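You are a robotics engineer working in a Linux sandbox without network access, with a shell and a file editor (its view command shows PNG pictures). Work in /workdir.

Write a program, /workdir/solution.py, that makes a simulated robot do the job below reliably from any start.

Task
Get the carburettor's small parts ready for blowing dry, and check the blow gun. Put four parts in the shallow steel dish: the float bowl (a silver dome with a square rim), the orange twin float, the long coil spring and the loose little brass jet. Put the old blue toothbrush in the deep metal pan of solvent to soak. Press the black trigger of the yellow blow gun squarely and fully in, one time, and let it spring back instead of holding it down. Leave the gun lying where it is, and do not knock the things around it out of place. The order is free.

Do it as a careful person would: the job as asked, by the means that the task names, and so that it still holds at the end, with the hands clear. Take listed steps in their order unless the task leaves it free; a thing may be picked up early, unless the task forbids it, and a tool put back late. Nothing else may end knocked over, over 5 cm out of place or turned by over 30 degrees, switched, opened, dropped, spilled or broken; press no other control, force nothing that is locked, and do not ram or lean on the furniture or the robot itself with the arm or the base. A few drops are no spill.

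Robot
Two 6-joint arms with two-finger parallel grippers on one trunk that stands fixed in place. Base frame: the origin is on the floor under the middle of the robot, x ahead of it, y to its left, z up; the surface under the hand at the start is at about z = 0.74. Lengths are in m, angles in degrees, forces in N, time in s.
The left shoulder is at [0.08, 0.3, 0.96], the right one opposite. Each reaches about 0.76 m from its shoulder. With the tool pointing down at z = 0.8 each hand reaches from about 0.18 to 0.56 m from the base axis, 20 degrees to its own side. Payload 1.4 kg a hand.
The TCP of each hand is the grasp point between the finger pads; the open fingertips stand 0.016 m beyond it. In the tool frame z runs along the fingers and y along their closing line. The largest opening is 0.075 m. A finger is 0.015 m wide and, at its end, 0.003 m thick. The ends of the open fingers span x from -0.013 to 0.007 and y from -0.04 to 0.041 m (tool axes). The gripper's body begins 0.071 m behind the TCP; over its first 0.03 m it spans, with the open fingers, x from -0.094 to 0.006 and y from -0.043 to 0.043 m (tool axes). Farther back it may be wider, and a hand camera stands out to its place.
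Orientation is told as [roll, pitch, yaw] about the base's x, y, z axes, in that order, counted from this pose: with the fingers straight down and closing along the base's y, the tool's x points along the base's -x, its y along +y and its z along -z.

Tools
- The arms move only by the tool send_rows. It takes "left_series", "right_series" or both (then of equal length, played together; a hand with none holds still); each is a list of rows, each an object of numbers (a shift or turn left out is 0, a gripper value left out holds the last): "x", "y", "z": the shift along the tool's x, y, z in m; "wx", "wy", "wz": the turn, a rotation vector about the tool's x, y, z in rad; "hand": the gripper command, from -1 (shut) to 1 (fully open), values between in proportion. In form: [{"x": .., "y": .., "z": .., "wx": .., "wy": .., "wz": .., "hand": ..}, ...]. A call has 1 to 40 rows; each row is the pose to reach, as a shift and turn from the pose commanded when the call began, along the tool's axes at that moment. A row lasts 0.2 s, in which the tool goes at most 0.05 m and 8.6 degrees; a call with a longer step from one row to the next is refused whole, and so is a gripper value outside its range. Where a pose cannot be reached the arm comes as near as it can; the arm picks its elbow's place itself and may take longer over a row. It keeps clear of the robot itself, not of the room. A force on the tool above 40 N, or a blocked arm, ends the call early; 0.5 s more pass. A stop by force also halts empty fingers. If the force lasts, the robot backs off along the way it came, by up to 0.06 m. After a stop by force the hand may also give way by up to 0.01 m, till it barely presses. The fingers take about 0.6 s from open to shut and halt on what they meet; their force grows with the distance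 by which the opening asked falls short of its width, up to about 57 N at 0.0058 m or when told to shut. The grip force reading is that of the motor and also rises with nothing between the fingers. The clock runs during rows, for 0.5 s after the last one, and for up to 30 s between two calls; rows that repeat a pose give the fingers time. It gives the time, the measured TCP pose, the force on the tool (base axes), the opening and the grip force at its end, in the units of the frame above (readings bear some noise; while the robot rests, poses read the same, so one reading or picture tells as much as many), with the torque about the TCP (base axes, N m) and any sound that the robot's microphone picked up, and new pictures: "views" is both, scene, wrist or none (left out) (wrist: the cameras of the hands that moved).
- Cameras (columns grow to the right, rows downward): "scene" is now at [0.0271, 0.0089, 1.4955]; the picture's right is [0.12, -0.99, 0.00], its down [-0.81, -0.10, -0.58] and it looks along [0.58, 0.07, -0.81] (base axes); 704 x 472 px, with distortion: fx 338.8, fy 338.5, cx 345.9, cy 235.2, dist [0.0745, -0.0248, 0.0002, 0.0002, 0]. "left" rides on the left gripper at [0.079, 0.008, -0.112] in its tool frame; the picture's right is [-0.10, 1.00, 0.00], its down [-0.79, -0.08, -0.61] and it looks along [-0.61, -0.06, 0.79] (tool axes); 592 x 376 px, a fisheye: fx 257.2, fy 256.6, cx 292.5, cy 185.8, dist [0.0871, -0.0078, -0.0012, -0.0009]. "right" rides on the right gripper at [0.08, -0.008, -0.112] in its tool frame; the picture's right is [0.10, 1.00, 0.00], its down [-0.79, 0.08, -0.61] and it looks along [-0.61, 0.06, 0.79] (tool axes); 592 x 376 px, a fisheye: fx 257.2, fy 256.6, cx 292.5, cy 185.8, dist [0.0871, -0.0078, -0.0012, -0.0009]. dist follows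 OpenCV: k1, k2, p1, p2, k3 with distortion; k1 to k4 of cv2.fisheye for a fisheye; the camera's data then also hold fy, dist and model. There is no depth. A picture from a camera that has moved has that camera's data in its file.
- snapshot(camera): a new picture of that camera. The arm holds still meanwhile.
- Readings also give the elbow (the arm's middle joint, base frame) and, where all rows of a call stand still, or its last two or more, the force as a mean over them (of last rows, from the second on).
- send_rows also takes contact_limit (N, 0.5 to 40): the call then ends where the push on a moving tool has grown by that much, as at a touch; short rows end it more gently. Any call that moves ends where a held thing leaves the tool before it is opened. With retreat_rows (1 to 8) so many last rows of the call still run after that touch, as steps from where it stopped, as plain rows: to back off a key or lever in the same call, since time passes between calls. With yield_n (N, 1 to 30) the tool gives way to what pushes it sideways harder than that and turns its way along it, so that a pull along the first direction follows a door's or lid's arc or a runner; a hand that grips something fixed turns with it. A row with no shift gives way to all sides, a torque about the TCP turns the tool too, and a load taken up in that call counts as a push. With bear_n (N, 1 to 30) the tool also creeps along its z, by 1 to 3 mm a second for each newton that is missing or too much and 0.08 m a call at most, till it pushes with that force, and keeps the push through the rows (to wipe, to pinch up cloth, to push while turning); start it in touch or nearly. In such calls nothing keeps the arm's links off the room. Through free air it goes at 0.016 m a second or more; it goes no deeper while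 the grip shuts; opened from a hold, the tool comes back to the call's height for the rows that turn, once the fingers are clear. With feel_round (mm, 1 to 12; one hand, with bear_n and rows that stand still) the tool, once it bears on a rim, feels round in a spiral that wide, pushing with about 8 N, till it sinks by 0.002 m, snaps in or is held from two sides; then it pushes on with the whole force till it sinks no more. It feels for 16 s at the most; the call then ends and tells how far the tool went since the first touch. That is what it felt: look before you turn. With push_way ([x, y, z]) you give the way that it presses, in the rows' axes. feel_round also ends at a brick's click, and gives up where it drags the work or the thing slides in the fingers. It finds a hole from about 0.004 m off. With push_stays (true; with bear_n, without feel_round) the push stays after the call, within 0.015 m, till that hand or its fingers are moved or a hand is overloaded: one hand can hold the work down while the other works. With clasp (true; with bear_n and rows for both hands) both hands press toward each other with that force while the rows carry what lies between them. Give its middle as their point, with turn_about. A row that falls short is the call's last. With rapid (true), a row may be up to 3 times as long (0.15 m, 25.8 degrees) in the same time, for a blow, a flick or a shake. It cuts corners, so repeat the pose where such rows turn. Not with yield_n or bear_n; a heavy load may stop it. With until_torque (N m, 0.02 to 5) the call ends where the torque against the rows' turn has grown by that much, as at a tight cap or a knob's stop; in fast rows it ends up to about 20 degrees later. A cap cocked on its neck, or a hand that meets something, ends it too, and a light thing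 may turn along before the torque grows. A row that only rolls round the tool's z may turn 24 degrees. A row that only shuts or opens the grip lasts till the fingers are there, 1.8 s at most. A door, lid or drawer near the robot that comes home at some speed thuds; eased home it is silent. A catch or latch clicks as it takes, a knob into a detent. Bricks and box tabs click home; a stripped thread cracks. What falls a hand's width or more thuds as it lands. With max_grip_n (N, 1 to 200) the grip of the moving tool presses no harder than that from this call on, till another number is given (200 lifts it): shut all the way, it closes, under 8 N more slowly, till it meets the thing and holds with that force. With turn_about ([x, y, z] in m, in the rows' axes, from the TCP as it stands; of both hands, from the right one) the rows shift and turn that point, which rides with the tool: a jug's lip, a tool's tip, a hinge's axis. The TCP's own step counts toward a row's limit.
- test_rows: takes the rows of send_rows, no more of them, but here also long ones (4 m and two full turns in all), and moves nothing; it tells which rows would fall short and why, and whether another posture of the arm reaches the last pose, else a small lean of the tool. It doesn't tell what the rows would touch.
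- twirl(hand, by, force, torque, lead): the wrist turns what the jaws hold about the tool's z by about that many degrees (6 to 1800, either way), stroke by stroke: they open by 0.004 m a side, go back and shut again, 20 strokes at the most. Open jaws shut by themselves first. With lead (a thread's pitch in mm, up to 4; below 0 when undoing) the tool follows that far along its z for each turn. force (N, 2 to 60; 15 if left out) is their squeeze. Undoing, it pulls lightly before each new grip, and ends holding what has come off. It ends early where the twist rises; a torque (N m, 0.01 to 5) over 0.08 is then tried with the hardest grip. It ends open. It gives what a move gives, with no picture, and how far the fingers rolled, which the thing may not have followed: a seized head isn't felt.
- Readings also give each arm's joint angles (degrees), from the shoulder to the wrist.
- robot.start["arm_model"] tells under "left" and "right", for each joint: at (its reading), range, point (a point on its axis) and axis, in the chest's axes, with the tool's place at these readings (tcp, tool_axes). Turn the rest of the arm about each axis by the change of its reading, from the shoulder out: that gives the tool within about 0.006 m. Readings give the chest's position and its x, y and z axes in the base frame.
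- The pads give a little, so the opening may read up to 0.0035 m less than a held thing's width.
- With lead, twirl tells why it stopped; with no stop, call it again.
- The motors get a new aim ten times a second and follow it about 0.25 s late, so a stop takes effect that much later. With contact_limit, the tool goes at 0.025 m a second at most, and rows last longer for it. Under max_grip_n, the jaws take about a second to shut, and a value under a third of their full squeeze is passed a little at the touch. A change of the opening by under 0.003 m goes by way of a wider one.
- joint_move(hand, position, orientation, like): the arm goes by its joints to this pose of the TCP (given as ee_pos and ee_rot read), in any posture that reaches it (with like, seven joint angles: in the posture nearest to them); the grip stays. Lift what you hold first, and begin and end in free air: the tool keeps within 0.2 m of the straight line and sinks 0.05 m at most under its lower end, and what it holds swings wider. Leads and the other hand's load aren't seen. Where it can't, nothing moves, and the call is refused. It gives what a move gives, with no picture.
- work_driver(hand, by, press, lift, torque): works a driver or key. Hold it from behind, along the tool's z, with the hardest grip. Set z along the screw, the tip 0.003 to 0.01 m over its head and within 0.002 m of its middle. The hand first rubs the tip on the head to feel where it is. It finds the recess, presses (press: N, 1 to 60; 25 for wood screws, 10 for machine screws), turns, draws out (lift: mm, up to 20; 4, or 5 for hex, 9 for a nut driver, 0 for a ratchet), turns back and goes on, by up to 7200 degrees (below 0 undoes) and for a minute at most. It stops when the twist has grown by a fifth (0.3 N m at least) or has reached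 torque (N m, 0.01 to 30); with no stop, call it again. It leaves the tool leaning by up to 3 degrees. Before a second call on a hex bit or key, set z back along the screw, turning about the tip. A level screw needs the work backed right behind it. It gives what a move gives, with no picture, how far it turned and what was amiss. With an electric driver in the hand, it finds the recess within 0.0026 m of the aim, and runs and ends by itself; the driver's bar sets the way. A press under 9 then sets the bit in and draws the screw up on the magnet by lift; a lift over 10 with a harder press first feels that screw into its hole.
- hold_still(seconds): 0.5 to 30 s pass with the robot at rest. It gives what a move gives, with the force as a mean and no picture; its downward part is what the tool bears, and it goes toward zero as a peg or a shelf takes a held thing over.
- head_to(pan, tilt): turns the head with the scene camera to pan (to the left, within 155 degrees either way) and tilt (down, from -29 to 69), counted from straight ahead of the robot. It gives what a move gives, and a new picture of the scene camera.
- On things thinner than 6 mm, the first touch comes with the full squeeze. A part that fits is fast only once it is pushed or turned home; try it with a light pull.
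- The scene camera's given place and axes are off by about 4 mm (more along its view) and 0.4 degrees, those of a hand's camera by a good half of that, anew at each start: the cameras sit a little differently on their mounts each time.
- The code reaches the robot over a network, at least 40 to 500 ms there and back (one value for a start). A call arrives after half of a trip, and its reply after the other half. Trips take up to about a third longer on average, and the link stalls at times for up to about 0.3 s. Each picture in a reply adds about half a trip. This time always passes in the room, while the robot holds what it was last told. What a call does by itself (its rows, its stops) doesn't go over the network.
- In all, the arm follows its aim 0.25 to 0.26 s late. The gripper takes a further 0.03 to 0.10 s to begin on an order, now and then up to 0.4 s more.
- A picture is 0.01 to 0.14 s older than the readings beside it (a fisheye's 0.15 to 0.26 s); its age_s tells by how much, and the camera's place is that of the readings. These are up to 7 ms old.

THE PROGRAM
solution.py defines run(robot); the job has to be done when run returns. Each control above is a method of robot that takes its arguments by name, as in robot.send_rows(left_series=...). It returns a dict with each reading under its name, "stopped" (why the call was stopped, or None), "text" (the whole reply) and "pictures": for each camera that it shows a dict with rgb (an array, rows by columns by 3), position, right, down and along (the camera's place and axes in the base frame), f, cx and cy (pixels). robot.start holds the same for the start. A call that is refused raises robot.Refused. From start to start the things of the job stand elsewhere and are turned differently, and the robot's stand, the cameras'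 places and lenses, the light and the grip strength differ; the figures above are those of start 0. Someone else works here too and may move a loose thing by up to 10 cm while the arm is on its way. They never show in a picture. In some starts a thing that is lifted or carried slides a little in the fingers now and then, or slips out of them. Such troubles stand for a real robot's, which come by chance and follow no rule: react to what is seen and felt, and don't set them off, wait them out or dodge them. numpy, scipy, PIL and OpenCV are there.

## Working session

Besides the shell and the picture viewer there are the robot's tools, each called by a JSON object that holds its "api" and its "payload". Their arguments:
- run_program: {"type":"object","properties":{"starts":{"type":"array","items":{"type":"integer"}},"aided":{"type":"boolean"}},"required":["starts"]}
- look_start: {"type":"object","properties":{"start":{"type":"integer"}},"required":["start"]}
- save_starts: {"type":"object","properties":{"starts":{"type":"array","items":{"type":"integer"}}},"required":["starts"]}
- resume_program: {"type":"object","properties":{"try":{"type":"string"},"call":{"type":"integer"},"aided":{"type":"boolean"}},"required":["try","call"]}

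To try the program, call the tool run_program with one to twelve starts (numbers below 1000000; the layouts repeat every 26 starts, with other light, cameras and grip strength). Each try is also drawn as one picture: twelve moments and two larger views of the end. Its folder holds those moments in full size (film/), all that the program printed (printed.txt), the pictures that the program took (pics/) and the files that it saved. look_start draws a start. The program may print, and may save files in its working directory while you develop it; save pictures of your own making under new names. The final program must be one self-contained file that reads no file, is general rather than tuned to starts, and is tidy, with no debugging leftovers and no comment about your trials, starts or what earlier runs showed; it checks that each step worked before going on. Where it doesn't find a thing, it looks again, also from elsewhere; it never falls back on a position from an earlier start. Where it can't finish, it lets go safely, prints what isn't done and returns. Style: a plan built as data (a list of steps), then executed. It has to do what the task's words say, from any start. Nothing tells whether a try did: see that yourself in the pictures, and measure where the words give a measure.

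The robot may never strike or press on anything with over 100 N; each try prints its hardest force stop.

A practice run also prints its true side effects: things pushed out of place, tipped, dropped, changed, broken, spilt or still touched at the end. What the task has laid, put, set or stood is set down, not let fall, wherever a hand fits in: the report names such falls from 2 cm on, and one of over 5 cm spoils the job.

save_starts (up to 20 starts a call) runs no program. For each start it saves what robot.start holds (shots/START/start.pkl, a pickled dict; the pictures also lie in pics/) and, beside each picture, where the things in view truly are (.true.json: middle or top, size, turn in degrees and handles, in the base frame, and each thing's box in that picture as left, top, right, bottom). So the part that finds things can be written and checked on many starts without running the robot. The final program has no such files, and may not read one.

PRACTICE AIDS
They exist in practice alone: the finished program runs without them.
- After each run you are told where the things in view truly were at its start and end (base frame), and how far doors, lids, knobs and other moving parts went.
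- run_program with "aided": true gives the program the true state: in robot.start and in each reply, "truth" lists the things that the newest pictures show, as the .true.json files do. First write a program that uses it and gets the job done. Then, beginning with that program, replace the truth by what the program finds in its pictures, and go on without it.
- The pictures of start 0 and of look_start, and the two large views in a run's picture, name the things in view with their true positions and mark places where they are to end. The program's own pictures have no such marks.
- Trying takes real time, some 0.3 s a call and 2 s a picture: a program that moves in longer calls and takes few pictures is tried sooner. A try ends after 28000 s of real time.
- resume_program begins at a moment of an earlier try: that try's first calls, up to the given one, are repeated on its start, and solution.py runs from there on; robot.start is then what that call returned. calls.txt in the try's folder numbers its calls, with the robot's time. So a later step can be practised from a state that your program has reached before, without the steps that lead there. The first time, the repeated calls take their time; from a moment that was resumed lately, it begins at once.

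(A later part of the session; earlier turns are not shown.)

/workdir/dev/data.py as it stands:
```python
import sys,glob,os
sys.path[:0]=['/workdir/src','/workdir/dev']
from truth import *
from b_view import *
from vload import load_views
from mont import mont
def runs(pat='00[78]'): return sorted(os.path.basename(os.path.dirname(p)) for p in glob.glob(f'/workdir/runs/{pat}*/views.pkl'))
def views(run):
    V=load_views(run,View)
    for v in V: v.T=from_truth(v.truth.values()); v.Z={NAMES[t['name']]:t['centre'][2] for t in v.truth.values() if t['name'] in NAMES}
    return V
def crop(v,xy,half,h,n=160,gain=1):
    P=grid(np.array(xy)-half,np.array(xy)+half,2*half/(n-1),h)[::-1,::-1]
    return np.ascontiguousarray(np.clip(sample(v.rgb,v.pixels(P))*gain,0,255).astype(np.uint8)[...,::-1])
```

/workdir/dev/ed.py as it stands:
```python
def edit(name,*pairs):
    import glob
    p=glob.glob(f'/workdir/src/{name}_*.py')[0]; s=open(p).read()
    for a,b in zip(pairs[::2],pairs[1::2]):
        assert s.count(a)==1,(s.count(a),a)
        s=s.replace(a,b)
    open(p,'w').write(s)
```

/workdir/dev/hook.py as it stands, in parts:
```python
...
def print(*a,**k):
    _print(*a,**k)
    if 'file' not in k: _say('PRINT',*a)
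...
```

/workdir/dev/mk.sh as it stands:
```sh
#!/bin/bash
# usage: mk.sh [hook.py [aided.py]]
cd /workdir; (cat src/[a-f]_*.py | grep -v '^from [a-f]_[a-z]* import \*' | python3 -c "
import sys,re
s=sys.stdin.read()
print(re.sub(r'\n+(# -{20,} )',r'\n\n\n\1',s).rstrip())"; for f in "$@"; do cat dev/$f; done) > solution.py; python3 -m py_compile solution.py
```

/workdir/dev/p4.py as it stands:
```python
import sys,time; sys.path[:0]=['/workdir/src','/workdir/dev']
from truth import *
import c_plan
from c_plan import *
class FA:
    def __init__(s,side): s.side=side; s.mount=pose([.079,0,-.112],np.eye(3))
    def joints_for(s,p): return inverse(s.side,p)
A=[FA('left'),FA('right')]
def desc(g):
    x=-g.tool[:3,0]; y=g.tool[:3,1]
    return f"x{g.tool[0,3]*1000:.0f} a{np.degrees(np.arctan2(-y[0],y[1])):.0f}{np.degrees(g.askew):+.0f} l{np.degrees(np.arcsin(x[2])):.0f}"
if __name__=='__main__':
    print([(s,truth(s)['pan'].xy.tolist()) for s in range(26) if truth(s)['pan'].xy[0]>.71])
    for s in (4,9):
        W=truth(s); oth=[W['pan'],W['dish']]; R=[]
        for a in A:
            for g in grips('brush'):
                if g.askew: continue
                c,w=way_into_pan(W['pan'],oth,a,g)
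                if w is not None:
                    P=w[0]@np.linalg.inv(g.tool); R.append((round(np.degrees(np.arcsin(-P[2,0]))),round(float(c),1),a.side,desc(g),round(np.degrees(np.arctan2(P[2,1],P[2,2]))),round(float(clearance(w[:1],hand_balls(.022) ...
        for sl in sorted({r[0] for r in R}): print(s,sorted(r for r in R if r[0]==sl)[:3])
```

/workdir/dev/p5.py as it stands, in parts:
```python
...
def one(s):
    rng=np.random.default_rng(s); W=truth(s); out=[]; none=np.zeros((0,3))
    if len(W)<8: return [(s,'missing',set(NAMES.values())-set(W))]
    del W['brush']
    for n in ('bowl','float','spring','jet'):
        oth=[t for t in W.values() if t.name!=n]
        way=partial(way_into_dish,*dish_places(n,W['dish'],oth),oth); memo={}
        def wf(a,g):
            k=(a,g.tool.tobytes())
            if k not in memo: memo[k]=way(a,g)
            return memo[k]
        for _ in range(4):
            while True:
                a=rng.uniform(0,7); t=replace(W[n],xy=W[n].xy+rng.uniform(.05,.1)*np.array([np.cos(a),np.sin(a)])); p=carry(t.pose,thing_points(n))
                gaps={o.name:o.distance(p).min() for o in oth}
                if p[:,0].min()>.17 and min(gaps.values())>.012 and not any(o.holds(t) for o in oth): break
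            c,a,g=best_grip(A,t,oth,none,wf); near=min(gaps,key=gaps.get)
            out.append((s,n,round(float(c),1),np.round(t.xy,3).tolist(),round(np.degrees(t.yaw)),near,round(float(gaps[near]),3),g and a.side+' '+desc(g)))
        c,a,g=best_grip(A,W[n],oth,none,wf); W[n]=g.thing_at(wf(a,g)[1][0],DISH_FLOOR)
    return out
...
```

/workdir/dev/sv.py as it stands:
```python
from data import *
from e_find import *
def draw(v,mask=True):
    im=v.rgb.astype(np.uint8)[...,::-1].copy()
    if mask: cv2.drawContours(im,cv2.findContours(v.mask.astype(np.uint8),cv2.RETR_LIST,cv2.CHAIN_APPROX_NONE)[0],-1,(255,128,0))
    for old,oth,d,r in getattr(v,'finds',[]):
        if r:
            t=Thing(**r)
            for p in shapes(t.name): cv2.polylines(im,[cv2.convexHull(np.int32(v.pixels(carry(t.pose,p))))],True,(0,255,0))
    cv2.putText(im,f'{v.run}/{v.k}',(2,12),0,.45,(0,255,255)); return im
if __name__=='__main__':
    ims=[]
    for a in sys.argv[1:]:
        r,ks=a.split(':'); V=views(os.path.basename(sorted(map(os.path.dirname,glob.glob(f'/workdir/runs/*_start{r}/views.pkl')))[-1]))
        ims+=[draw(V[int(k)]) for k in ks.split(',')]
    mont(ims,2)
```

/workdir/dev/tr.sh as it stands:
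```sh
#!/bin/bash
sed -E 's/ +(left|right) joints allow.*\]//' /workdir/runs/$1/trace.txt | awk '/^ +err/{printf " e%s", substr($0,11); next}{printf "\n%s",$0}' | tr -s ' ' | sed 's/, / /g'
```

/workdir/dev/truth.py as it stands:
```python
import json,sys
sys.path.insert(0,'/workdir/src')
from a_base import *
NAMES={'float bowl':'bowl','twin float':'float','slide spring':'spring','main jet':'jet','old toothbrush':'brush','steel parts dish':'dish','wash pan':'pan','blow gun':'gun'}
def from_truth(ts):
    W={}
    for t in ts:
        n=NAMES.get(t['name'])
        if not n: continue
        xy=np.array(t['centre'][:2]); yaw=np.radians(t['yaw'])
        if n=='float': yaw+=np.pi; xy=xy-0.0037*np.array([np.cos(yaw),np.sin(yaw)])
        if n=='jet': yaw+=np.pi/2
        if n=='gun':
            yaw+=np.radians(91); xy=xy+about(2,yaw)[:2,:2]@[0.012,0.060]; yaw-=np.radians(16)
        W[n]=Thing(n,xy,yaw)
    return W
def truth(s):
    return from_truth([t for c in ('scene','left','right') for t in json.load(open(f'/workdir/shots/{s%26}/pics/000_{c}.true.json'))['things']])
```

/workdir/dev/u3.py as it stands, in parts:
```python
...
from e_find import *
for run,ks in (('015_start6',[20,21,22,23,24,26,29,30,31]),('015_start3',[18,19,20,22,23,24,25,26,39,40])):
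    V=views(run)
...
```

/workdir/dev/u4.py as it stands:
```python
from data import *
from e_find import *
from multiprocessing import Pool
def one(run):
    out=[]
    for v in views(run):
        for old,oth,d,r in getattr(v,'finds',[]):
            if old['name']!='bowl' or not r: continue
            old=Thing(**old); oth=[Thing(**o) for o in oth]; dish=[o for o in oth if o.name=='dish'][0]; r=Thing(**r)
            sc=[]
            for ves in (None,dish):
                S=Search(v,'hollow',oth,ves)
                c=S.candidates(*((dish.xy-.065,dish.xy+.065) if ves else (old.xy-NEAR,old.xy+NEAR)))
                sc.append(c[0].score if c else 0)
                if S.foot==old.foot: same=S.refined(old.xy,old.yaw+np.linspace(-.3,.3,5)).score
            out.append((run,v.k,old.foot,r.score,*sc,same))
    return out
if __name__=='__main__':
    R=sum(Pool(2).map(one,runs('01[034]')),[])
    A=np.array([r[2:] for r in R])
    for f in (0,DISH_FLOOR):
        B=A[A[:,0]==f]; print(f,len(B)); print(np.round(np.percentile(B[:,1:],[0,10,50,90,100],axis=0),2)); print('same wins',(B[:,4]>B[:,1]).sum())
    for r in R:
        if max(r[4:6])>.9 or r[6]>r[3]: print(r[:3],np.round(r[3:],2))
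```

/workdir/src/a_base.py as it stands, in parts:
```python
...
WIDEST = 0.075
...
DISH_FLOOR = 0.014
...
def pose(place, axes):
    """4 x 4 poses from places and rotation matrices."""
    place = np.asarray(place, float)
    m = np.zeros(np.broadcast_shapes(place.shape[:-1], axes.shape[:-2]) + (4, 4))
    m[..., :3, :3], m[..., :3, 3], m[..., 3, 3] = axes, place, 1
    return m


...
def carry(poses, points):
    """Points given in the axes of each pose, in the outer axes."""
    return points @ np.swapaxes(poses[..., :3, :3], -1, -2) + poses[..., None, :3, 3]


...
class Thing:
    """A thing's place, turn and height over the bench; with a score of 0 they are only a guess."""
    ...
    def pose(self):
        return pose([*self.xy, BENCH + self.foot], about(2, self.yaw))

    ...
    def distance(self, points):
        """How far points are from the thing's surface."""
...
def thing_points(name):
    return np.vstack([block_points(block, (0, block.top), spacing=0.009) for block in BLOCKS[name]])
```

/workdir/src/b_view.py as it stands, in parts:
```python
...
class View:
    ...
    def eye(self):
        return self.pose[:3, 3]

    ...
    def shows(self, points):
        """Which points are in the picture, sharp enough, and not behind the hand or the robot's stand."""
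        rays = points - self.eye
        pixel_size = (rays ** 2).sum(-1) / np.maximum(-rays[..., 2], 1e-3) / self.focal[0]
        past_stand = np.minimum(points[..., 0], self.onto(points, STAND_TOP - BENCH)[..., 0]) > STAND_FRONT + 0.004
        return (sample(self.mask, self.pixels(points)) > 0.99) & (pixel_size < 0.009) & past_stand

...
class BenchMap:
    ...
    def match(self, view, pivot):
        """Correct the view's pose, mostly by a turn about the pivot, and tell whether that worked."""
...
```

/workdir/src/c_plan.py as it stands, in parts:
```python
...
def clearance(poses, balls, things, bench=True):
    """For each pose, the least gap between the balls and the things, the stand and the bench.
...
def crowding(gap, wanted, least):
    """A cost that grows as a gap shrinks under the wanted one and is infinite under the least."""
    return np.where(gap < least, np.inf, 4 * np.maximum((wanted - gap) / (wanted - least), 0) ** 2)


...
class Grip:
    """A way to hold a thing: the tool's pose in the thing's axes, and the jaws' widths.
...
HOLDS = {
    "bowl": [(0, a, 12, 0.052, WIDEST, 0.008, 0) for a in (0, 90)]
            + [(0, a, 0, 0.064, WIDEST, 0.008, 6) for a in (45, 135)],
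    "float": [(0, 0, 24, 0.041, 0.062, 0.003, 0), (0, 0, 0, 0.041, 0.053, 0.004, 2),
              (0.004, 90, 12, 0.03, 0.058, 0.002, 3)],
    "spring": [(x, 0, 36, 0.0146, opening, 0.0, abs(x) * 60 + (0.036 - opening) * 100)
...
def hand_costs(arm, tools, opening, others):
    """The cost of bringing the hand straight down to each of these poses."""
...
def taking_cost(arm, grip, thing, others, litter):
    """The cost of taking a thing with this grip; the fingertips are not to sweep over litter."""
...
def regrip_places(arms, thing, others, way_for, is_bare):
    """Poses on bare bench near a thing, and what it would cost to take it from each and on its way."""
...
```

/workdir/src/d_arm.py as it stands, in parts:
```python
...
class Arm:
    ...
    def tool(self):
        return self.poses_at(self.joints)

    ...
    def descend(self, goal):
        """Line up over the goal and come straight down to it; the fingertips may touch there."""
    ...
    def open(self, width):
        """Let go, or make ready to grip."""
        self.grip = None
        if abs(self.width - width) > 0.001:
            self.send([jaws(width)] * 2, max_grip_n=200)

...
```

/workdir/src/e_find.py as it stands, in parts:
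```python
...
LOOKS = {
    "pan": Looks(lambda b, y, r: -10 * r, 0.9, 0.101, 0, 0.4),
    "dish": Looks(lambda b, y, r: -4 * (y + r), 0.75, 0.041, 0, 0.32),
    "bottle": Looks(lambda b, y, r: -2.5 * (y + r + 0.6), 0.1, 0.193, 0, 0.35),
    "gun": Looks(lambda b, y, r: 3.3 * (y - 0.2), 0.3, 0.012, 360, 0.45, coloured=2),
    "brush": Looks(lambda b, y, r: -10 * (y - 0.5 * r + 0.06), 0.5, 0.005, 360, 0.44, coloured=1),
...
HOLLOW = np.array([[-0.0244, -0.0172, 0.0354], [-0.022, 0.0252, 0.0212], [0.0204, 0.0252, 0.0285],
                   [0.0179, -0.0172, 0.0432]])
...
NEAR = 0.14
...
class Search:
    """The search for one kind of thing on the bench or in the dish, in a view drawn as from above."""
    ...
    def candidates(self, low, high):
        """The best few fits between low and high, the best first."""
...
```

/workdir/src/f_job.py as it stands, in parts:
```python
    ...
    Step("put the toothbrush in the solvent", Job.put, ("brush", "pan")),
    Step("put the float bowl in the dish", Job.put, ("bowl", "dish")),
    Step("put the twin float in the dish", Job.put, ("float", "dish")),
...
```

```bash
cd /workdir/dev; export OMP_NUM_THREADS=1 OPENBLAS_NUM_THREADS=1; python3 sm.py 020 | cut -c1-1300 | sed 's/ is not in the fingers.//g'; python3 - <<'E'
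import pickle,numpy as np
L=pickle.load(open('/workdir/runs/020_start13/log.pkl','rb')); last=None
for i,(n,kw,r) in enumerate(L):
    t=[x['centre'] for x in r.get('truth') or [] if x['name']=='fallen leaf' and x['centre'][1]>-.05]
    if t and t!=last: print(i+1,t,r.get('right_ee_pos'),r.get('left_ee_pos')); last=t
E
```

```text
13 #sur #tri g0l click@18 #too g4l <DROP brush [0.521 0.265 0.919]> thud@33 <the brush> L10:brush(s1.57,53mm) g3l L16:brush(s1.5,115mm) <the brush is not in the pan.> g4l #bow g0r <DROP bowl [ 0.227 -0.096  0.84 ]> thud@98 <the bowl> L24:NO-bowl L25:NO-bowl L26:NO-bowl L28:NO-bowl L29:NO-bowl L30:bowl(s1.02,137mm) g1l L32:bowl(s0.91,0mm) <the bowl sits oddly in the fingers.> L33:NO-bowl g1l g2l L37:bowl(s0.93,1mm) L39:bowl(s1.03,6mm) #twi g3r <DROP float [ 0.45  -0.071  0.847]> <the float> L42:float(s1.73,142mm) g1r #spr g1r <DROP spring [ 0.359 -0.076  0.852]> <the spring> L49:spring(s1.97,69mm) g6r L50:spring(s1.77,16mm) g11l L51:spring(s1.82,16mm) g7r L52:spring(s1.73,16mm) g11l #jet g5r <DROP jet [0.408 0.115 0.854]> thud@254 <the jet> L59:jet(s1.64,95mm) g4l #cle <All done.>
15 #sur #tri g0l click@18 #too g0l <DROP brush [0.561 0.203 0.885]> <the brush> L10:brush(s1.48,42mm) g1l #bow g0r <DROP bowl [ 0.359 -0.156  0.843]> <the bowl> g0r #twi g1r <DROP float [ 0.49  -0.093  0.845]> <the float> g10l #spr g2l <DROP spring [ 0.323 -0.129  0.855]> thud@150 <the spring> L32:spring(s1.95,31mm) g1r #jet g3r <DROP jet [0.368 0.102 0.838]> <the jet> L39:jet(s1.84,20mm) g7r L43:jet(s0.8,5mm) #cle <All done.>
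18 #sur #tri g0l click@24 #too g3l <DROP brush [0.593 0.085 0.908]> <the brush> L12:brush(s1.42,12mm) g8l g9l g8l <the brush> L16:brush(s1.08,42mm) g22l g24l g22l L18:brush(s0.87,4mm) <the brush> L20:NO-brush L21:NO-brush L22:NO-brush L24:NO-brush L25:NO-brush L26:NO-brush L27:NO-brush L28:NO-brush L29:NO-brush L30:NO-brush L31:NO-brush L32:NO-brush L33:NO-brush L34:NO-brush L35:NO-brush L36:NO-brush L37:NO-brush L38:NO-brush L39:NO-brush L40:NO-brush L41:NO-brush L42:NO-brush L43:NO-brush <the brush is not to be seen.> L45:NO-brush L46:NO-brush L47:NO-brush L49:NO-brush L50:NO-brush L51:NO-brush L52:NO-brush L53:NO-brush L54:NO-brush L55:NO-brush L56:NO-brush L57:NO-brush L58:NO-brush L59:NO-brush L60:NO-brush L61:NO-brush L62:NO-brush L63:NO-brush L64:NO-brush L65:NO-brush L66:NO-brush L67:NO-brush L68:NO-brush <the brush is not to be seen.> L70:NO-brush L71:NO-brush L72:NO-brush L74:NO-brush L75:NO-brush L76:NO-brush L77:NO-brush L78:NO-brush L79:NO-brush L80:NO-brush L81:NO-brush L82:NO-brush L83:NO-brush L84:NO-brush L85:NO-brush L86:NO-brush L87:NO-brush L88:NO-brush L89:NO-brush L90:NO-brush L91:NO-brush L92:NO-brush L93:NO-brush <the brush is not to be seen.> #bow g0r <DROP bowl [ 0.359 -0.181  0.85 ]> <
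21 #sur #tri g0l click@20 #too g0l <DROP brush [0.547 0.222 0.876]> thud@34 <the brush> L10:brush(s1.67,50mm) g0l #bow g0r <DROP bowl [ 0.41  -0.055  0.848]> <the bowl> L18:bowl(s1.51,13mm) g3l L19:bowl(s1.02,15mm) g3l L20:bowl(s1.02,0mm) L21:bowl(s1.02,0mm) L22:dish(s1.1,1mm) #twi g1r <DROP float [ 0.56  -0.145  0.853]> <the float> L26:float(s1.91,57mm) #spr g3l <DROP spring [ 0.344 -0.08   0.846]> <the spring> L33:spring(s2.07,36mm) g3l #jet g4r <DROP jet [0.408 0.127 0.851]> <the jet> L40:jet(s1.93,37mm) g7l #cle <All done.>
5 #sur #tri g0l click@18 #too g7l g5l <DROP brush [0.629 0.195 0.819]> <the brush> g6l g4l g7l L17:unmatched #bow g0r <DROP bowl [ 0.417 -0.145  0.871]> <the bowl> L22:NO-bowl L23:bowl(s1.18,18mm) g0r L24:bowl(s0.84,9mm) L25:bowl(s0.57,1mm) #twi g1r <DROP float [ 0.519 -0.048  0.886]> <the float> L30:float(s1.01,116mm) g2r L32:float(s1.02,2mm) #spr g6l <DROP spring [ 0.269 -0.128  0.824]> <the spring> L37:spring(s1.85,16mm) #jet g3r <DROP jet [0.397 0.114 0.866]> thud@204 <the jet> L44:NO-jet L45:jet(s1.77,159mm) g8r L49:jet(s0.98,9mm) #cle <All done.>
8 #sur #tri g0l click@18 #too g3l <DROP brush [0.7   0.177 0.931]> <the brush> ginfN g12l <the brush> L14:brush(s1.66,22mm) ginfN g12l <the brush> L18:brush(s1.58,20mm) ginfN g12l <the brush> L22:NO-brush L23:NO-brush L24:brush(s1.43,20mm) ginfN g11l L26:brush(s0.74,2mm) <the brush> L28:brush(s1.3,20mm) ginfN g11l <the brush> #bow g0r <DROP bowl [ 0.428 -0.066  0.851]> <the bowl> L33:NO-bowl L34:NO-bowl L35:NO-bowl L37:bowl(s1.04,21mm) g0r L38:bowl(s0.92,2mm) L39:bowl(s0.83,1mm) <the bowl sits oddly in the fingers.> L41:bowl(s0.99,1mm) L42:bowl(s0.86,1mm) L44:bowl(s1.08,2mm) #twi g1r L45:float(s1.98,30mm) <DROP float [ 0.426 -0.028  0.855]> <the float> L48:float(s1.78,47mm) g8l #spr g6r <DROP spring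 [ 0.234 -0.043  0.82 ]> <the spring> g9l L56:spring(s1.11,3mm) L57:spring(s0.84,3mm) #jet g4r <DROP jet [0.359 0.048 0.849]> <the jet> L62:jet(s1.91,38mm) ginfN #cle <put the toothbrush in the solvent.>
1 [[0.27, 0.03, 0.742]] [0.3976, -0.2997, 0.8842] [0.2303, 0.4269, 1.0013]
```

```bash
cd /workdir/dev; export OMP_NUM_THREADS=1 OPENBLAS_NUM_THREADS=1; ./tr.sh 020_start13 | sed -n '/DROP brush/,/is not in the pan/p' | cut -c1-150 | tail -32;  ./tr.sh 020_start13 | sed -n '/DROP spring/,/STEP put the jet/p' | grep -vE "^ [0-9]+ t" | head -18| cut -c1-150; python3 sv.py 13:50,51,24,16 8:33 5:25
```

```text
FIND brush [0.589 0.215] 298 f0.0 s1.35 [ 1. -2.]
 42 t138.7 l n2 [0.5523 0.287 0.8056] F[0.7 -0.6 0.9] w0.0359 0.2
 43 t140.4 l n5 [0.5527 0.2838 0.777] F[-1.7 0.7 1.6] w0.0359 0.0 e[-0.1 0.2 0.2]
 look 12 True [ 0.1 2.9 -0.4] [-0.3 -0.2 0.1]
FIND brush [0.589 0.216] 297 f0.0 s1.16 [-0. 1.]
 45 t146.5 l n3 [0.552 0.2814 0.7693] F[-4.0 0.4 1.7] w0.0359 0.0 e[-1.5 -0.7 -1. ]
 46 t147.8 l n3 [0.5539 0.2831 0.7574] F[-3.7 -0.7 1.6] w0.0359 0.0 e[ 0.4 1.1 -0.8]
 47 t149.1 l n3 [0.5549 0.2818 0.7546] F[0.0 -0.2 1.2] w0.0359 0.0 e[ 1.4 -0.3 2.4]
 48 t151.8 l n3 [0.553 0.2809 0.7536] F[-4.3 -0.9 2.5] w0.0135 17.0
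TRUE old toothbrush [0.588 0.216 0.748] -62.0 -> [0.587 0.216 0.786] -62.0 10
 49 t153.7 l n6 [0.552 0.2806 0.7923] F[0.7 0.3 -1.6] w0.0135 16.9 e[-1. -0.3 -1.4]
TRUE old toothbrush [0.587 0.216 0.786] -62.0 -> [0.612 -0.011 0.925] -69.0 110
 50 t163.1 l n40 [0.5874 0.044 0.9767] F[-7.7 2.6 -1.9] w0.0135 15.9
TRUE old toothbrush [0.612 -0.011 0.925] -69.0 -> [0.619 -0.029 0.936] -67.0 118
 51 t165.2 l n7 [0.5924 0.0266 0.985] F[-3.6 1.5 -1.2] w0.0135 16.3 e[ 0.5 -1. 0.8]
 look 13 True [ 0.8 -0.7 -1.3] [0.7 0.4 0.2]
FIND pan [0.699 0.078] -0 f0.0 s1.36 [3. 5.]
TRUE old toothbrush [0.619 -0.029 0.936] -67.0 -> [0.634 -0.03 0.85] -66.0 118
 54 t170.5 l n13 [0.606 0.027 0.9009] F[-0.5 0.3 1.8] w0.0129 16.5 e[-1.8 -0.8 0.5]
TRUE old toothbrush [0.634 -0.03 0.85] -66.0 -> [0.636 -0.03 0.83] -66.0 118
 55 t172.0 l n4 [0.6086 0.0291 0.8811] F[-0.8 0.1 1.6] w0.0129 17.3 e[ 0.9 1.3 -0.2]
TRUE old toothbrush [0.636 -0.03 0.83] -66.0 -> [0.636 -0.03 0.82] -66.0 118
 56 t173.3 l n3 [0.6066 0.0266 0.8707] F[0.5 0.6 1.4] w0.0129 16.3 e[-1.1 -1.3 0.4]
TRUE old toothbrush [0.636 -0.03 0.82] -66.0 -> [0.636 -0.028 0.805] -69.0 119
 57 t174.6 l n2 [0.6061 0.0266 0.8703] F[0.1 0.1 1.4] w0.0211 0.0
TRUE old toothbrush [0.636 -0.028 0.805] -69.0 -> [0.575 -0.041 0.745] -62.0 174
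 58 t178.7 l n17 [0.5952 0.0338 0.9844] F[-2.8 -0.2 -3.4] w0.0211 0.0 e[ 1.1 1. -1.1]
 59 t184.2 l n24 [0.2325 0.4235 1.0017] F[3.4 0.2 1.1] w0.0211 0.0 e[ 0.7 -1.3 0.5]
 61 t191.1 r n29 [0.5379 0.0361 0.8498] F[-4.3 -4.5 -0.3] w0.075 0.0 e[-1.3 2.2 -0.8]
 look 16 True [-3.6 2. -2.5] [-0.3 0.8 0.7]
FIND brush [ 0.578 -0.04 ] 301 f0.0 s1.50 [-77. -86.]
PRINT While trying to put the toothbrush in the solvent: the brush is not in the pan.
PRINT : DROP spring [ 0.359 -0.076 0.852]
TRUE slide spring [0.365 -0.074 0.84] 69.0 -> [0.384 -0.009 0.762] -34.0 42
PRINT While trying to put the spring in the dish: the spring is not in the fingers.
 look 49 True [1.7 0.4 0.9] [-0.1 -0.2 -0.5]
FIND spring [ 0.378 -0.007] 145 f0.014 s1.97 [16. 67.]
GRIP spring 6.9 right x16 a-0+0 l30
GRIP spring 6.9 right x16 a-0+0 l30
 look 50 True [ 1.1 -1.5 -0.6] [ 0.1 0.2 -0.1]
FIND spring [ 0.392 -0.014] 145 f0.014 s1.77 [14. -7.]
GRIP spring 11.3 left x32 a180+12 l30
 look 51 True [-1.3 0.3 -1. ] [ 0.2 -0.2 -0.3]
FIND spring [ 0.379 -0.007] 145 f0.014 s1.82 [-14. 7.]
GRIP spring 7.0 right x16 a-0+0 l30
 look 52 True [ 0.2 0.3 -0.1] [-0.1 -0.1 0.1]
FIND spring [ 0.393 -0.014] 147 f0.014 s1.73 [14. -7.]
GRIP spring 11.4 left x32 a180+12 l30
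 look 53 True [-0.8 -0. 0. ] [ 0.1 -0. -0. ]
FIND spring [ 0.383 -0.01 ] 146 f0.014 s1.85 [-10. 5.]
```

View /workdir/tmp/m.png

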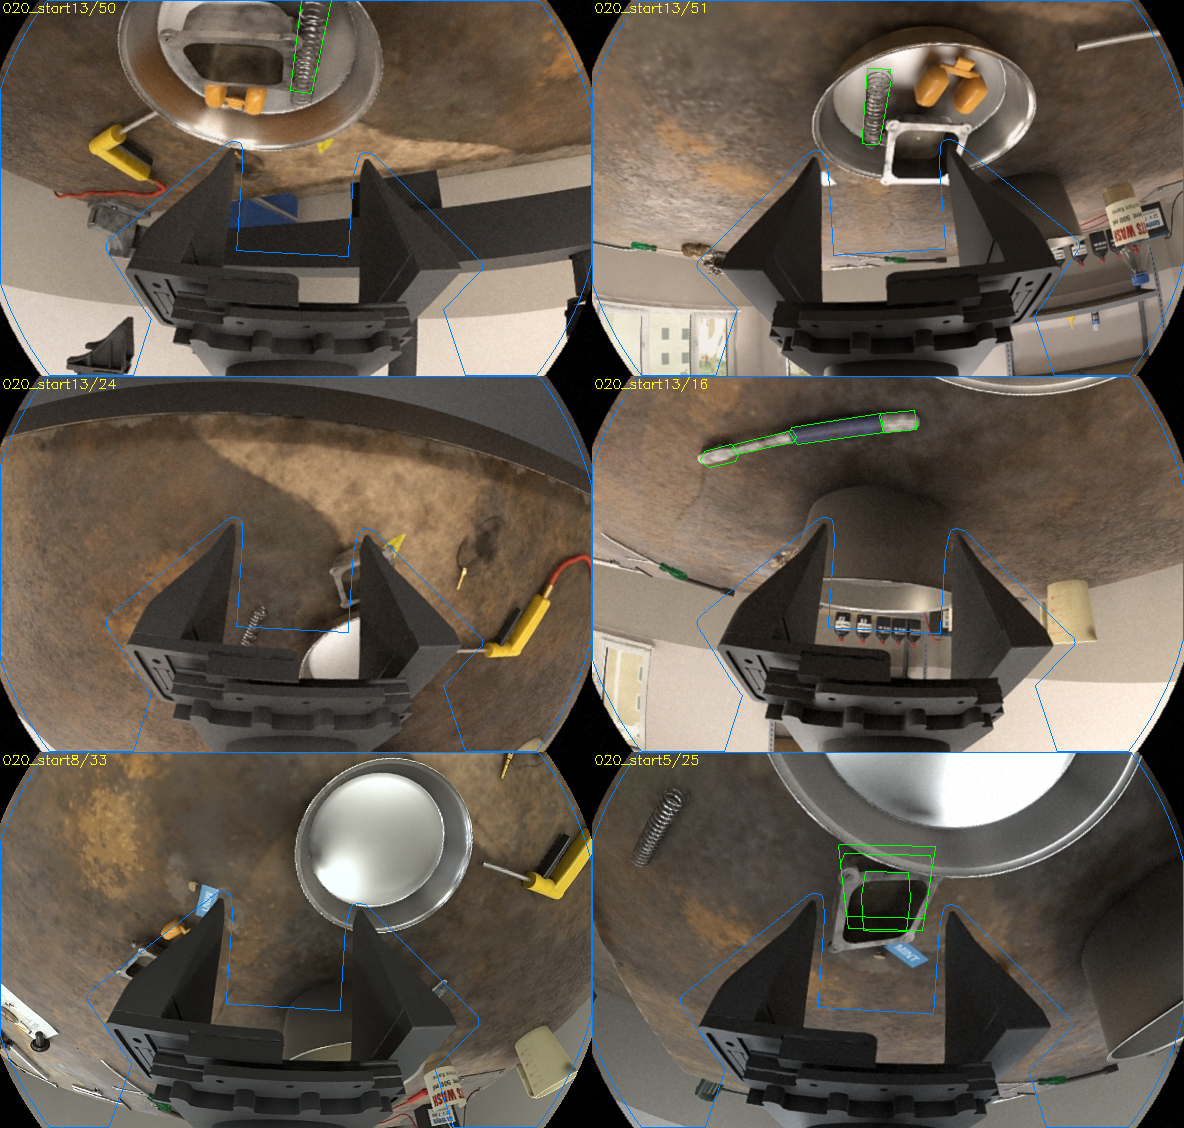

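```bash
cd /workdir/dev; export OMP_NUM_THREADS=1 OPENBLAS_NUM_THREADS=1; python3 - <<'E'
from ed import edit
edit('c',
'''    def thing_at(self, tool, foot=0.0):''','''    @property
    def span(self):
        """The width that the thing takes up between the fingers as the hand comes down."""
        x, y, z = carry(np.linalg.inv(self.taking), thing_points(self.name)).T
        return 2 * np.abs(y[(x < 0.009) & (x > finger_heel(z) - 0.002)]).max()

    def resembles(self, other):
        apart = np.abs(self.taking - other.taking)
        return apart[:3, :3].max() < 0.25 and apart[:3, 3].max() < 0.008

    def thing_at(self, tool, foot=0.0):''',
'''        heel = -0.006 - 0.95 * (0.016 - z)
''','''        heel = finger_heel(z)
''',
'''        found += [Grip(name, pose(place, axes), askew, width, min(opening + 0.03 * np.tan(abs(askew)), WIDEST),
                       cost + 2 * (lean - 0.25) ** 2 + 3 * abs(askew) + 7 * askew ** 2)
                  for askew in np.radians(np.arange(-most, most + 1, 12))]
    return found
''','''        straight = Grip(name, pose(place, axes), 0.0, width, opening, cost + 2 * (lean - 0.25) ** 2)
        for askew in np.radians(np.arange(-most, most + 1, 12)):
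            grip = replace(straight, askew=askew)
            wider = max(0.03 * np.tan(abs(askew)), grip.span - straight.span - 0.008)
            grip.opening = min(opening + wider, WIDEST)
            grip.cost += 100 * wider + 6 * askew ** 2
            if not askew or grip.span < WIDEST - 0.006:
                found.append(grip)
    return found
''',
'''    tool = thing.pose @ grip.taking
    across =''','''    tool = thing.pose @ grip.taking
    cost = grip.cost + hand_costs(arm, tool[None], grip.opening, others)[0]
    if np.isinf(cost) or (grip.askew and clearance(tool, grip.balls, others, bench=False) < 0.003):
        return np.inf
    across =''',
'''    return grip.cost + hand_costs(arm, tool[None], grip.opening, others)[0] + 3 * crowding(to_litter, 0.013, -0.001)
''','''    return cost + 3 * crowding(to_litter, 0.013, -0.001)
''',
'''    """The cost of taking a thing with this grip; the fingertips are not to sweep over litter."""''',
'''    """The cost of this grip; the thing needs room to turn straight, and the fingertips are to miss litter."""''',
'''def best_grip(arms, thing, others, litter, way_for):
    """The cost, arm and grip that serve best both to take a thing and for the way_for(arm, grip) after."""
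    litter = litter[thing.distance(litter) < 0.05]
    choices = [(taking_cost(arm, grip, thing, others, litter), arm, grip)
''','''def best_grip(arms, thing, others, litter, tried, way_for):
    """The cost, arm and grip that serve best both to take a thing and for the way_for(arm, grip) after.

    Grips like those that were already tried on the thing cost more.
    """
    litter = litter[thing.distance(litter) < 0.05]
    tried = [grip for grip in tried if grip.name == thing.name]
    choices = [(taking_cost(arm, grip, thing, others, litter) + sum(map(grip.resembles, tried)) ** 2, arm, grip)
''',
'''def grips(name):''','''@cache
def grips(name):''')
edit('b',
'''def finger_edges():''','''def finger_heel(z):
    """The x of a finger's slanted edge, in tool axes."""
    return 0.95 * z - 0.0212


def finger_edges():''',
'np.column_stack([0.95 * z - 0.0212, side','np.column_stack([finger_heel(z), side')
edit('f',
'self.oddly_gripped, self.not_set_down = set(), set()','self.tried, self.oddly_gripped, self.not_set_down = [], set(), set()',
'self.litter, destination(name))','self.litter, self.tried, destination(name))',
'''                self.things[name].score = 0
                arm.descend(''','''                self.things[name].score = 0
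                self.tried.append(grip)
                arm.descend(''')
E
sed -i 's/oth,none,wf/oth,none,[],wf/g' p5.py
cat > p6.py <<'E'
from p4 import *
for n in HOLDS:
    G=grips(n); print(n,len(G),sorted({round(abs(np.degrees(g.askew))) for g in G}))
for g in grips('brush'):
    d=desc(g)
    if abs(g.askew+np.radians(24))<.01 and d.split()[2] in('l10','l30','l40','l48') and (g.tool[0,3]>.04 and 'a180' in d.replace('-180','180') or -.072<g.tool[0,3]<-.062 and 'a-0' in d): print(d,round(g.opening,3),round(g.span,3),round(g.cost,1))
none=np.zeros((0,3))
for s,xy,yaw in ((8,[.645,.168],186),(18,[.641,.131],32),(4,None,0),(9,None,0),(16,None,0),(23,None,0),(5,None,0),(0,None,0)):
    W=truth(s); t=Thing('brush',np.array(xy),np.radians(yaw)) if xy else W['brush']; oth=[o for o in W.values() if o.name!='brush']; t0=time.time()
    wf=partial(way_into_pan,W['pan'],oth); c,a,g=best_grip(A,t,oth,none,[],wf); t1=time.time()-t0
    P=regrip_places(A,t,oth,wf,lambda p:p[...,1]<.36); c2,a2,g2=best_grip(A,t,oth,none,[],partial(way_onto_bench,*P,oth))
    print(s,round(c,1),g and (a.side,desc(g)),round(c2,1),g2 and (a2.side,desc(g2)),round(t1,1))
E
python3 p6.py
```

```text
bowl 176 [0, 12]
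float 198 [0, 12, 24]
spring 1532 [0, 12, 24, 36]
jet 374 [0, 12, 24, 36, 48]
brush 1334 [0, 12, 24, 36, 48]
gun 44 [0]
x-65 a-0-24 l10 0.049 0.022 2.5
x-68 a-0-24 l30 0.049 0.022 2.6
x-69 a-0-24 l40 0.049 0.028 2.9
x-69 a-0-24 l48 0.049 0.028 3.2
x55 a180-24 l10 0.049 0.02 5.4
x58 a180-24 l30 0.049 0.027 5.5
x59 a180-24 l40 0.049 0.027 5.8
x59 a180-24 l48 0.05 0.034 6.1
8 inf None 12.8 ('left', 'x59 a180-12 l48') 1.1
18 7.4 ('left', 'x-74 a180+12 l-30') 7.7 ('left', 'x-74 a180+12 l-30') 0.7
4 inf None 12.5 ('left', 'x59 a180+0 l44') 0.4
9 inf None 9.3 ('left', 'x24 a180+0 l44') 0.8
16 inf None 8.5 ('left', 'x24 a180+0 l44') 0.6
23 inf None 9.1 ('left', 'x24 a180-12 l44') 0.5
5 12.4 ('left', 'x-51 a180-24 l40') 5.4 ('left', 'x-3 a180+0 l44') 2.8
0 10.5 ('left', 'x-51 a180-12 l40') 5.0 ('left', 'x-4 a180+0 l35') 2.6
```

```bash
cd /workdir/dev; cat > g1.py <<'E'
import glob,re
R=[]
for p in sorted(glob.glob('/workdir/runs/0*/trace.txt')):
    L=open(p).read().split('\n'); g=None; prev=None
    for i,l in enumerate(L):
        if l.startswith('GRIP') and 'None' not in l: g=l.split()
        m=re.match(r'  (\d+) t\S+ (.) n(\d+) \[(.*?)\] F\[.*?\] w(\S+) (\S+)',l)
        if m:
            z=[float(x) for x in m[4].split(',')]; w=float(m[5])
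            if g and prev and m[3]=='3' and prev[1]-w>0.004 and not L[i+1].startswith('      err'):
                a=re.match(r'a(-?\d+)([+-]\d+)',g[5]); nxt=' '.join(L[i+1:i+8])
                R.append((g[1],abs(int(a[2])),int(g[6][1:]),g[4],a[1],w,round((z[2]-prev[0][2])*1000),'FAIL' if 'While' in nxt and 'DROP' not in nxt else '',p.split('/')[-2]))
            prev=(z,w)
for r in sorted(R):
    if r[1] or r[7] or r[2]>44: print(*r)
print(len(R))
E
python3 g1.py
```

```text
Traceback (most recent call last):
  File "/workdir/dev/g1.py", line 12, in <module>
    R.append((g[1],abs(int(a[2])),int(g[6][1:]),g[4],a[1],w,round((z[2]-prev[0][2])*1000),'FAIL' if 'While' in nxt and 'DROP' not in nxt else '',p.split('/')[-2]))
                           ~^^^
TypeError: 'NoneType' object is not subscriptable
```

```bash
cd /workdir/dev; sed -i "s#runs/0\*/trace#runs/0[012][0-9]*/trace#; s#if l.startswith('GRIP') and 'None' not in l#if l.startswith('GRIP') and re.search(r' a-?\\\\d+[+-]',l)#" g1.py; python3 g1.py | sed 's/_start/_/' | paste - - | column -t -s$'\t'
```

```text
bash: column: command not found
```

```bash
cd /workdir/dev; python3 g1.py | sed 's/_start/_/' | paste - -
```

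```text
bowl 0 -10 x-1 -30 0.0632 0 FAIL 013_2	bowl 0 -10 x-1 -30 0.0632 0 FAIL 013_2
bowl 0 -10 x0 -90 0.0507 -2 FAIL 013_2	bowl 0 0 x-2 -60 0.0619 0 FAIL 013_128
bowl 0 10 x-5 -0 0.0506 0 FAIL 014_127	bowl 0 10 x-5 -0 0.0528 -1 FAIL 015_6
bowl 0 10 x0 -90 0.0587 -1 FAIL 020_13	bowl 0 20 x-6 -0 0.0594 -4 FAIL 020_8
bowl 0 35 x-6 45 0.0 -5 FAIL 015_3	bowl 0 35 x-8 -0 0.0025 1 FAIL 015_3
bowl 12 35 x-0 90 0.0031 0 FAIL 015_3	brush 0 0 x-57 180 0.0142 0 FAIL 010_113
brush 0 10 x-7 180 0.0125 -1 FAIL 013_2	brush 12 44 x24 180 0.0096 0  014_127
brush 12 44 x24 180 0.0099 0  013_127	brush 24 44 x59 180 0.0 7 FAIL 020_8
brush 24 44 x59 180 0.0 7 FAIL 020_8	brush 24 44 x59 180 0.0007 7 FAIL 020_8
brush 24 48 x-69 -0 0.0161 -1 FAIL 020_18	brush 24 48 x59 180 0.0 5 FAIL 020_8
brush 24 48 x59 180 0.0 5 FAIL 020_8	brush 48 48 x-81 -0 0.0179 0 FAIL 020_18
float 0 30 x-8 -0 0.0213 -15 FAIL 013_128	float 0 30 x4 -90 0.0256 -3 FAIL 013_121
float 12 0 x-3 -0 0.0429 0  020_5	float 12 20 x-6 -0 0.0 -3 FAIL 015_6
float 12 30 x-8 -0 0.0426 0  010_110	float 12 30 x-8 -0 0.0429 0  013_127
float 12 35 x-8 -0 0.0426 -1  013_126	float 12 35 x-8 -0 0.0426 0  009_105
float 12 35 x-8 -0 0.0429 1  015_7	float 12 35 x8 180 0.0428 0  020_18
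float 12 40 x-9 -0 0.0425 0  014_131	float 12 40 x-9 -0 0.0426 -1  015_1
float 12 40 x-9 -0 0.0428 -8  020_15	float 12 40 x4 90 0.0262 -1  013_120
float 12 40 x9 180 0.0422 0  008_16	float 12 40 x9 180 0.0428 0  013_122
float 12 44 x-9 -0 0.0428 2  016_143	float 12 44 x-9 -0 0.0429 -2  010_113
float 12 48 x-9 -0 0.0426 0  008_9	float 12 48 x-9 -0 0.0428 -3  016_139
float 24 20 x-6 -0 0.0437 -2  020_13	float 24 40 x-9 -0 0.0438 1  013_121
jet 0 0 x-2 180 0.0032 0 FAIL 013_121	jet 0 0 x-2 180 0.0032 0 FAIL 013_122
jet 0 0 x-4 180 0.0031 0 FAIL 015_7	jet 0 0 x-4 180 0.0032 0 FAIL 020_18
jet 0 20 x-11 -0 0.0067 0 FAIL 013_124	jet 0 48 x-14 -0 0.0066 0  008_4
jet 0 48 x-17 -0 0.0061 -1  015_1	jet 0 48 x2 180 0.0034 0 FAIL 015_1
jet 12 -10 x-6 -0 0.006 0  013_128	jet 12 -10 x-6 180 0.0036 0  016_141
jet 12 0 x-2 180 0.006 0  010_117	jet 12 0 x-4 180 0.0064 0  016_135
jet 12 0 x-4 180 0.0067 0  020_15	jet 12 10 x-0 180 0.0033 0  008_8
jet 12 10 x-0 180 0.006 0  010_109	jet 12 10 x-0 180 0.0067 0  010_112
jet 12 10 x-0 180 0.0068 0  013_129	jet 12 10 x-3 180 0.0059 0  020_8
jet 12 10 x-3 180 0.006 0  016_137	jet 12 10 x-3 180 0.006 0  016_143
jet 12 10 x-3 180 0.0062 0  016_138	jet 12 10 x-3 180 0.0062 0  020_5
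jet 12 10 x-3 180 0.0067 0  016_133	jet 12 10 x-3 180 0.007 0  020_13
jet 12 30 x0 180 0.006 0  016_142	jet 12 30 x0 180 0.0062 1  015_12
jet 12 30 x3 180 0.0035 2 FAIL 013_2	jet 12 30 x3 180 0.006 0  014_132
jet 12 30 x3 180 0.0061 0  009_106	jet 12 30 x3 180 0.0062 0  010_116
jet 12 35 x-16 -0 0.0059 0  020_5	jet 24 30 x3 180 0.0034 0 FAIL 014_128
jet 24 30 x3 180 0.0036 1  010_115	jet 48 20 x-1 180 0.0416 0 FAIL 015_12
jet 48 20 x-14 -0 0.0424 0  015_12	spring 12 10 x5 180 0.0144 0  013_119
spring 12 10 x5 180 0.0145 -1  013_125	spring 12 10 x5 180 0.0146 0  020_15
spring 12 10 x5 180 0.0146 0  020_21	spring 12 10 x5 180 0.0148 0  020_21
spring 12 20 x-18 -0 0.0145 0  016_144	spring 12 20 x-30 -0 0.0142 0  015_6
spring 12 20 x-6 180 0.0144 -1  014_119	spring 12 20 x18 180 0.0146 0  015_12
spring 12 30 x16 -0 0.0145 0  020_18	spring 12 30 x32 180 0.0143 0  020_13
spring 12 30 x8 180 0.0146 0  013_128	spring 12 35 x-16 180 0.0145 0  010_116
spring 12 35 x-4 180 0.0143 0  014_128	spring 12 48 x9 180 0.0145 0  020_8
430	
```

```bash
cd /workdir/dev; export OMP_NUM_THREADS=1 OPENBLAS_NUM_THREADS=1; python3 - <<'E'
from ed import edit
edit('c',
'''    @property
    def span(self):
        """The width that the thing takes up between the fingers as the hand comes down."""
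        x, y, z = carry(np.linalg.inv(self.taking), thing_points(self.name)).T
        return 2 * np.abs(y[(x < 0.009) & (x > finger_heel(z) - 0.002)]).max()

''','',
'''        straight = Grip(name, pose(place, axes), 0.0, width, opening, cost + 2 * (lean - 0.25) ** 2)
        for askew in np.radians(np.arange(-most, most + 1, 12)):
            grip = replace(straight, askew=askew)
            wider = max(0.03 * np.tan(abs(askew)), grip.span - straight.span - 0.008)
            grip.opening = min(opening + wider, WIDEST)
            grip.cost += 100 * wider + 6 * askew ** 2
            if not askew or grip.span < WIDEST - 0.006:
                found.append(grip)
''','''        for askew in np.radians(np.arange(-most, most + 1, 12)):
            # Fingers that both lean and come askew can ride up over a low thing.
            awkward = 2 * (lean - 0.25) ** 2 + 3 * abs(askew) + 7 * askew ** 2 + 60 * max(abs(askew * lean) - 0.2, 0)
            wide = min(opening + 0.03 * np.tan(abs(askew)), WIDEST)
            found.append(Grip(name, pose(place, axes), askew, width, wide, cost + awkward))
''')
E
cat > u6.py <<'E'
from data import *
from e_find import *
import e_find
from multiprocessing import Pool
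C=[]
for run in ('015_start6','015_start3','020_start5','020_start8','020_start13'):
    n=[0,0]
    for v in views(run):
        t=v.truth.get('float bowl')
        if not t or t.get('tilt',0)<140 or not hasattr(v,'finds') or v.held or not v.matched: continue
        oth=[Thing(**o) for o in v.finds[0][1] if o['name']!='bowl']; dish=[o for o in oth if o.name=='dish']
        if not dish: continue
        ind=v.Z['bowl']>.763; ves=dish[0] if ind else None; T=replace(v.T['bowl'],foot=DISH_FLOOR*ind)
        if v.shows(carry(T.pose[None],HOLLOW*[1.3,1.3,1])).all() and np.linalg.norm(v.eye[:2]-T.xy)<.17 and n[ind]<(5 if ind else 9): n[ind]+=1; C.append((v,oth,ves,T))
F=[lambda b,y,r:.7*b-2*y-2*r, lambda b,y,r:.5+.7*b-2*y-2*r, lambda b,y,r:.3+b-2*y-4*r, lambda b,y,r:.6+b-2*y-2*r,lambda b,y,r:.5*b-4*y-4*r,lambda b,y,r:.3+.7*b-3*y-3*r]
def one(i):
    LOOKS['hollow'].colour=F[i]; pos=[];neg=[]
    for v,oth,ves,T in C:
        c=Search(v,'hollow',oth,ves).candidates(*((ves.xy-.065,ves.xy+.065) if ves else (T.xy-NEAR,T.xy+NEAR)))
        pos.append(max([x.score for x in c if np.linalg.norm(x.xy-T.xy)<.015],default=0)); neg.append(max([x.score for x in c if np.linalg.norm(x.xy-T.xy)>.03],default=0))
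    return pos,neg
print([(v.run[9:],v.k,int(bool(ves))) for v,_,ves,_ in C])
for pos,neg in Pool(2).map(one,range(len(F))): print(' '.join(f'{10*p:.0f}' for p in pos),'| neg',np.round(np.sort(neg)[-4:],2))
E
python3 u6.py
```

```text
[('6', 20, 0), ('6', 21, 0), ('6', 23, 0), ('6', 29, 1), ('6', 31, 1), ('6', 36, 1), ('6', 43, 1), ('6', 52, 1), ('3', 19, 1), ('3', 20, 1), ('3', 22, 1), ('3', 28, 1), ('3', 39, 1), ('5', 22, 0), ('5', 23, 0), ('5', 24, 0), ('5', 25, 0), ('5', 27, 1), ('5', 44, 1), ('8', 37, 0), ('8', 38, 0), ('8', 39, 0), ('8', 40, 0), ('8', 41, 0), ('8', 42, 0), ('8', 44, 1), ('8', 48, 1), ('8', 49, 1), ('8', 50, 1), ('8', 59, 1), ('13', 26, 0), ('13', 28, 0), ('13', 31, 0), ('13', 32, 0), ('13', 33, 0), ('13', 34, 0), ('13', 35, 0), ('13', 36, 0), ('13', 37, 0), ('13', 42, 1), ('13', 63, 1)]
15 13 10 16 15 15 16 15 13 15 12 15 12 9 8 10 10 14 7 10 9 8 12 10 9 11 12 0 0 10 9 8 12 9 8 10 11 11 9 14 0 | neg [0.87 0.87 0.87 0.93]
14 17 17 16 17 15 15 15 17 15 8 14 13 12 12 15 14 13 5 16 16 16 18 16 16 13 13 8 0 13 12 13 11 10 13 12 11 10 10 12 5 | neg [0.98 0.99 1.07 1.09]
16 19 17 17 20 17 16 16 18 17 9 15 14 12 12 15 13 15 5 17 16 15 18 17 15 15 15 9 0 14 12 14 12 11 14 13 12 12 11 13 5 | neg [1.11 1.15 1.17 1.18]
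14 18 18 15 18 15 14 14 18 15 0 14 12 12 12 16 15 13 6 17 17 17 18 18 17 13 14 8 0 14 12 14 11 10 14 12 11 10 10 11 5 | neg [1.02 1.05 1.14 1.17]
18 17 13 19 19 18 18 18 17 17 13 15 15 12 10 12 12 16 8 13 13 13 15 13 13 14 15 9 0 13 11 12 13 12 12 13 13 13 12 16 0 | neg [1.1  1.13 1.17 1.18]
16 19 16 17 19 17 16 17 18 17 10 15 14 12 12 15 13 14 6 16 16 15 18 16 15 14 15 9 0 14 12 14 12 11 14 13 12 12 11 14 5 | neg [1.07 1.1  1.18 1.18]
```

```bash
cd /workdir/dev; export OMP_NUM_THREADS=1 OPENBLAS_NUM_THREADS=1; python3 - <<'E'
from ed import edit
edit('e','0.7 * b - 2 * y - 2 * r, 0.3, 0.032, 360, 0.42, 0.42','0.3 + 0.7 * b - 3 * (y + r), 0.3, 0.032, 360, 0.48, 0.54')
E
sed -i "s/runs('01\[034\]')/runs('01[0346]')/" u4.py; python3 u4.py; ./mk.sh hook.py; cp ../solution.py ../tmp/sol_021.py
```

```text
0 112
[[ 0.82  0.42  0.   -0.2 ]
 [ 1.25  0.49  0.   -0.02]
 [ 1.53  0.57  0.54  0.09]
 [ 1.77  0.7   0.78  0.29]
 [ 2.03  0.86  0.88  0.46]]
same wins 0
0.014 44
[[1.15 0.37 0.5  0.08]
 [1.33 0.4  0.51 0.15]
 [1.59 0.49 0.56 0.21]
 [1.81 0.61 0.6  0.26]
 [2.07 0.81 0.62 0.3 ]]
same wins 0
```

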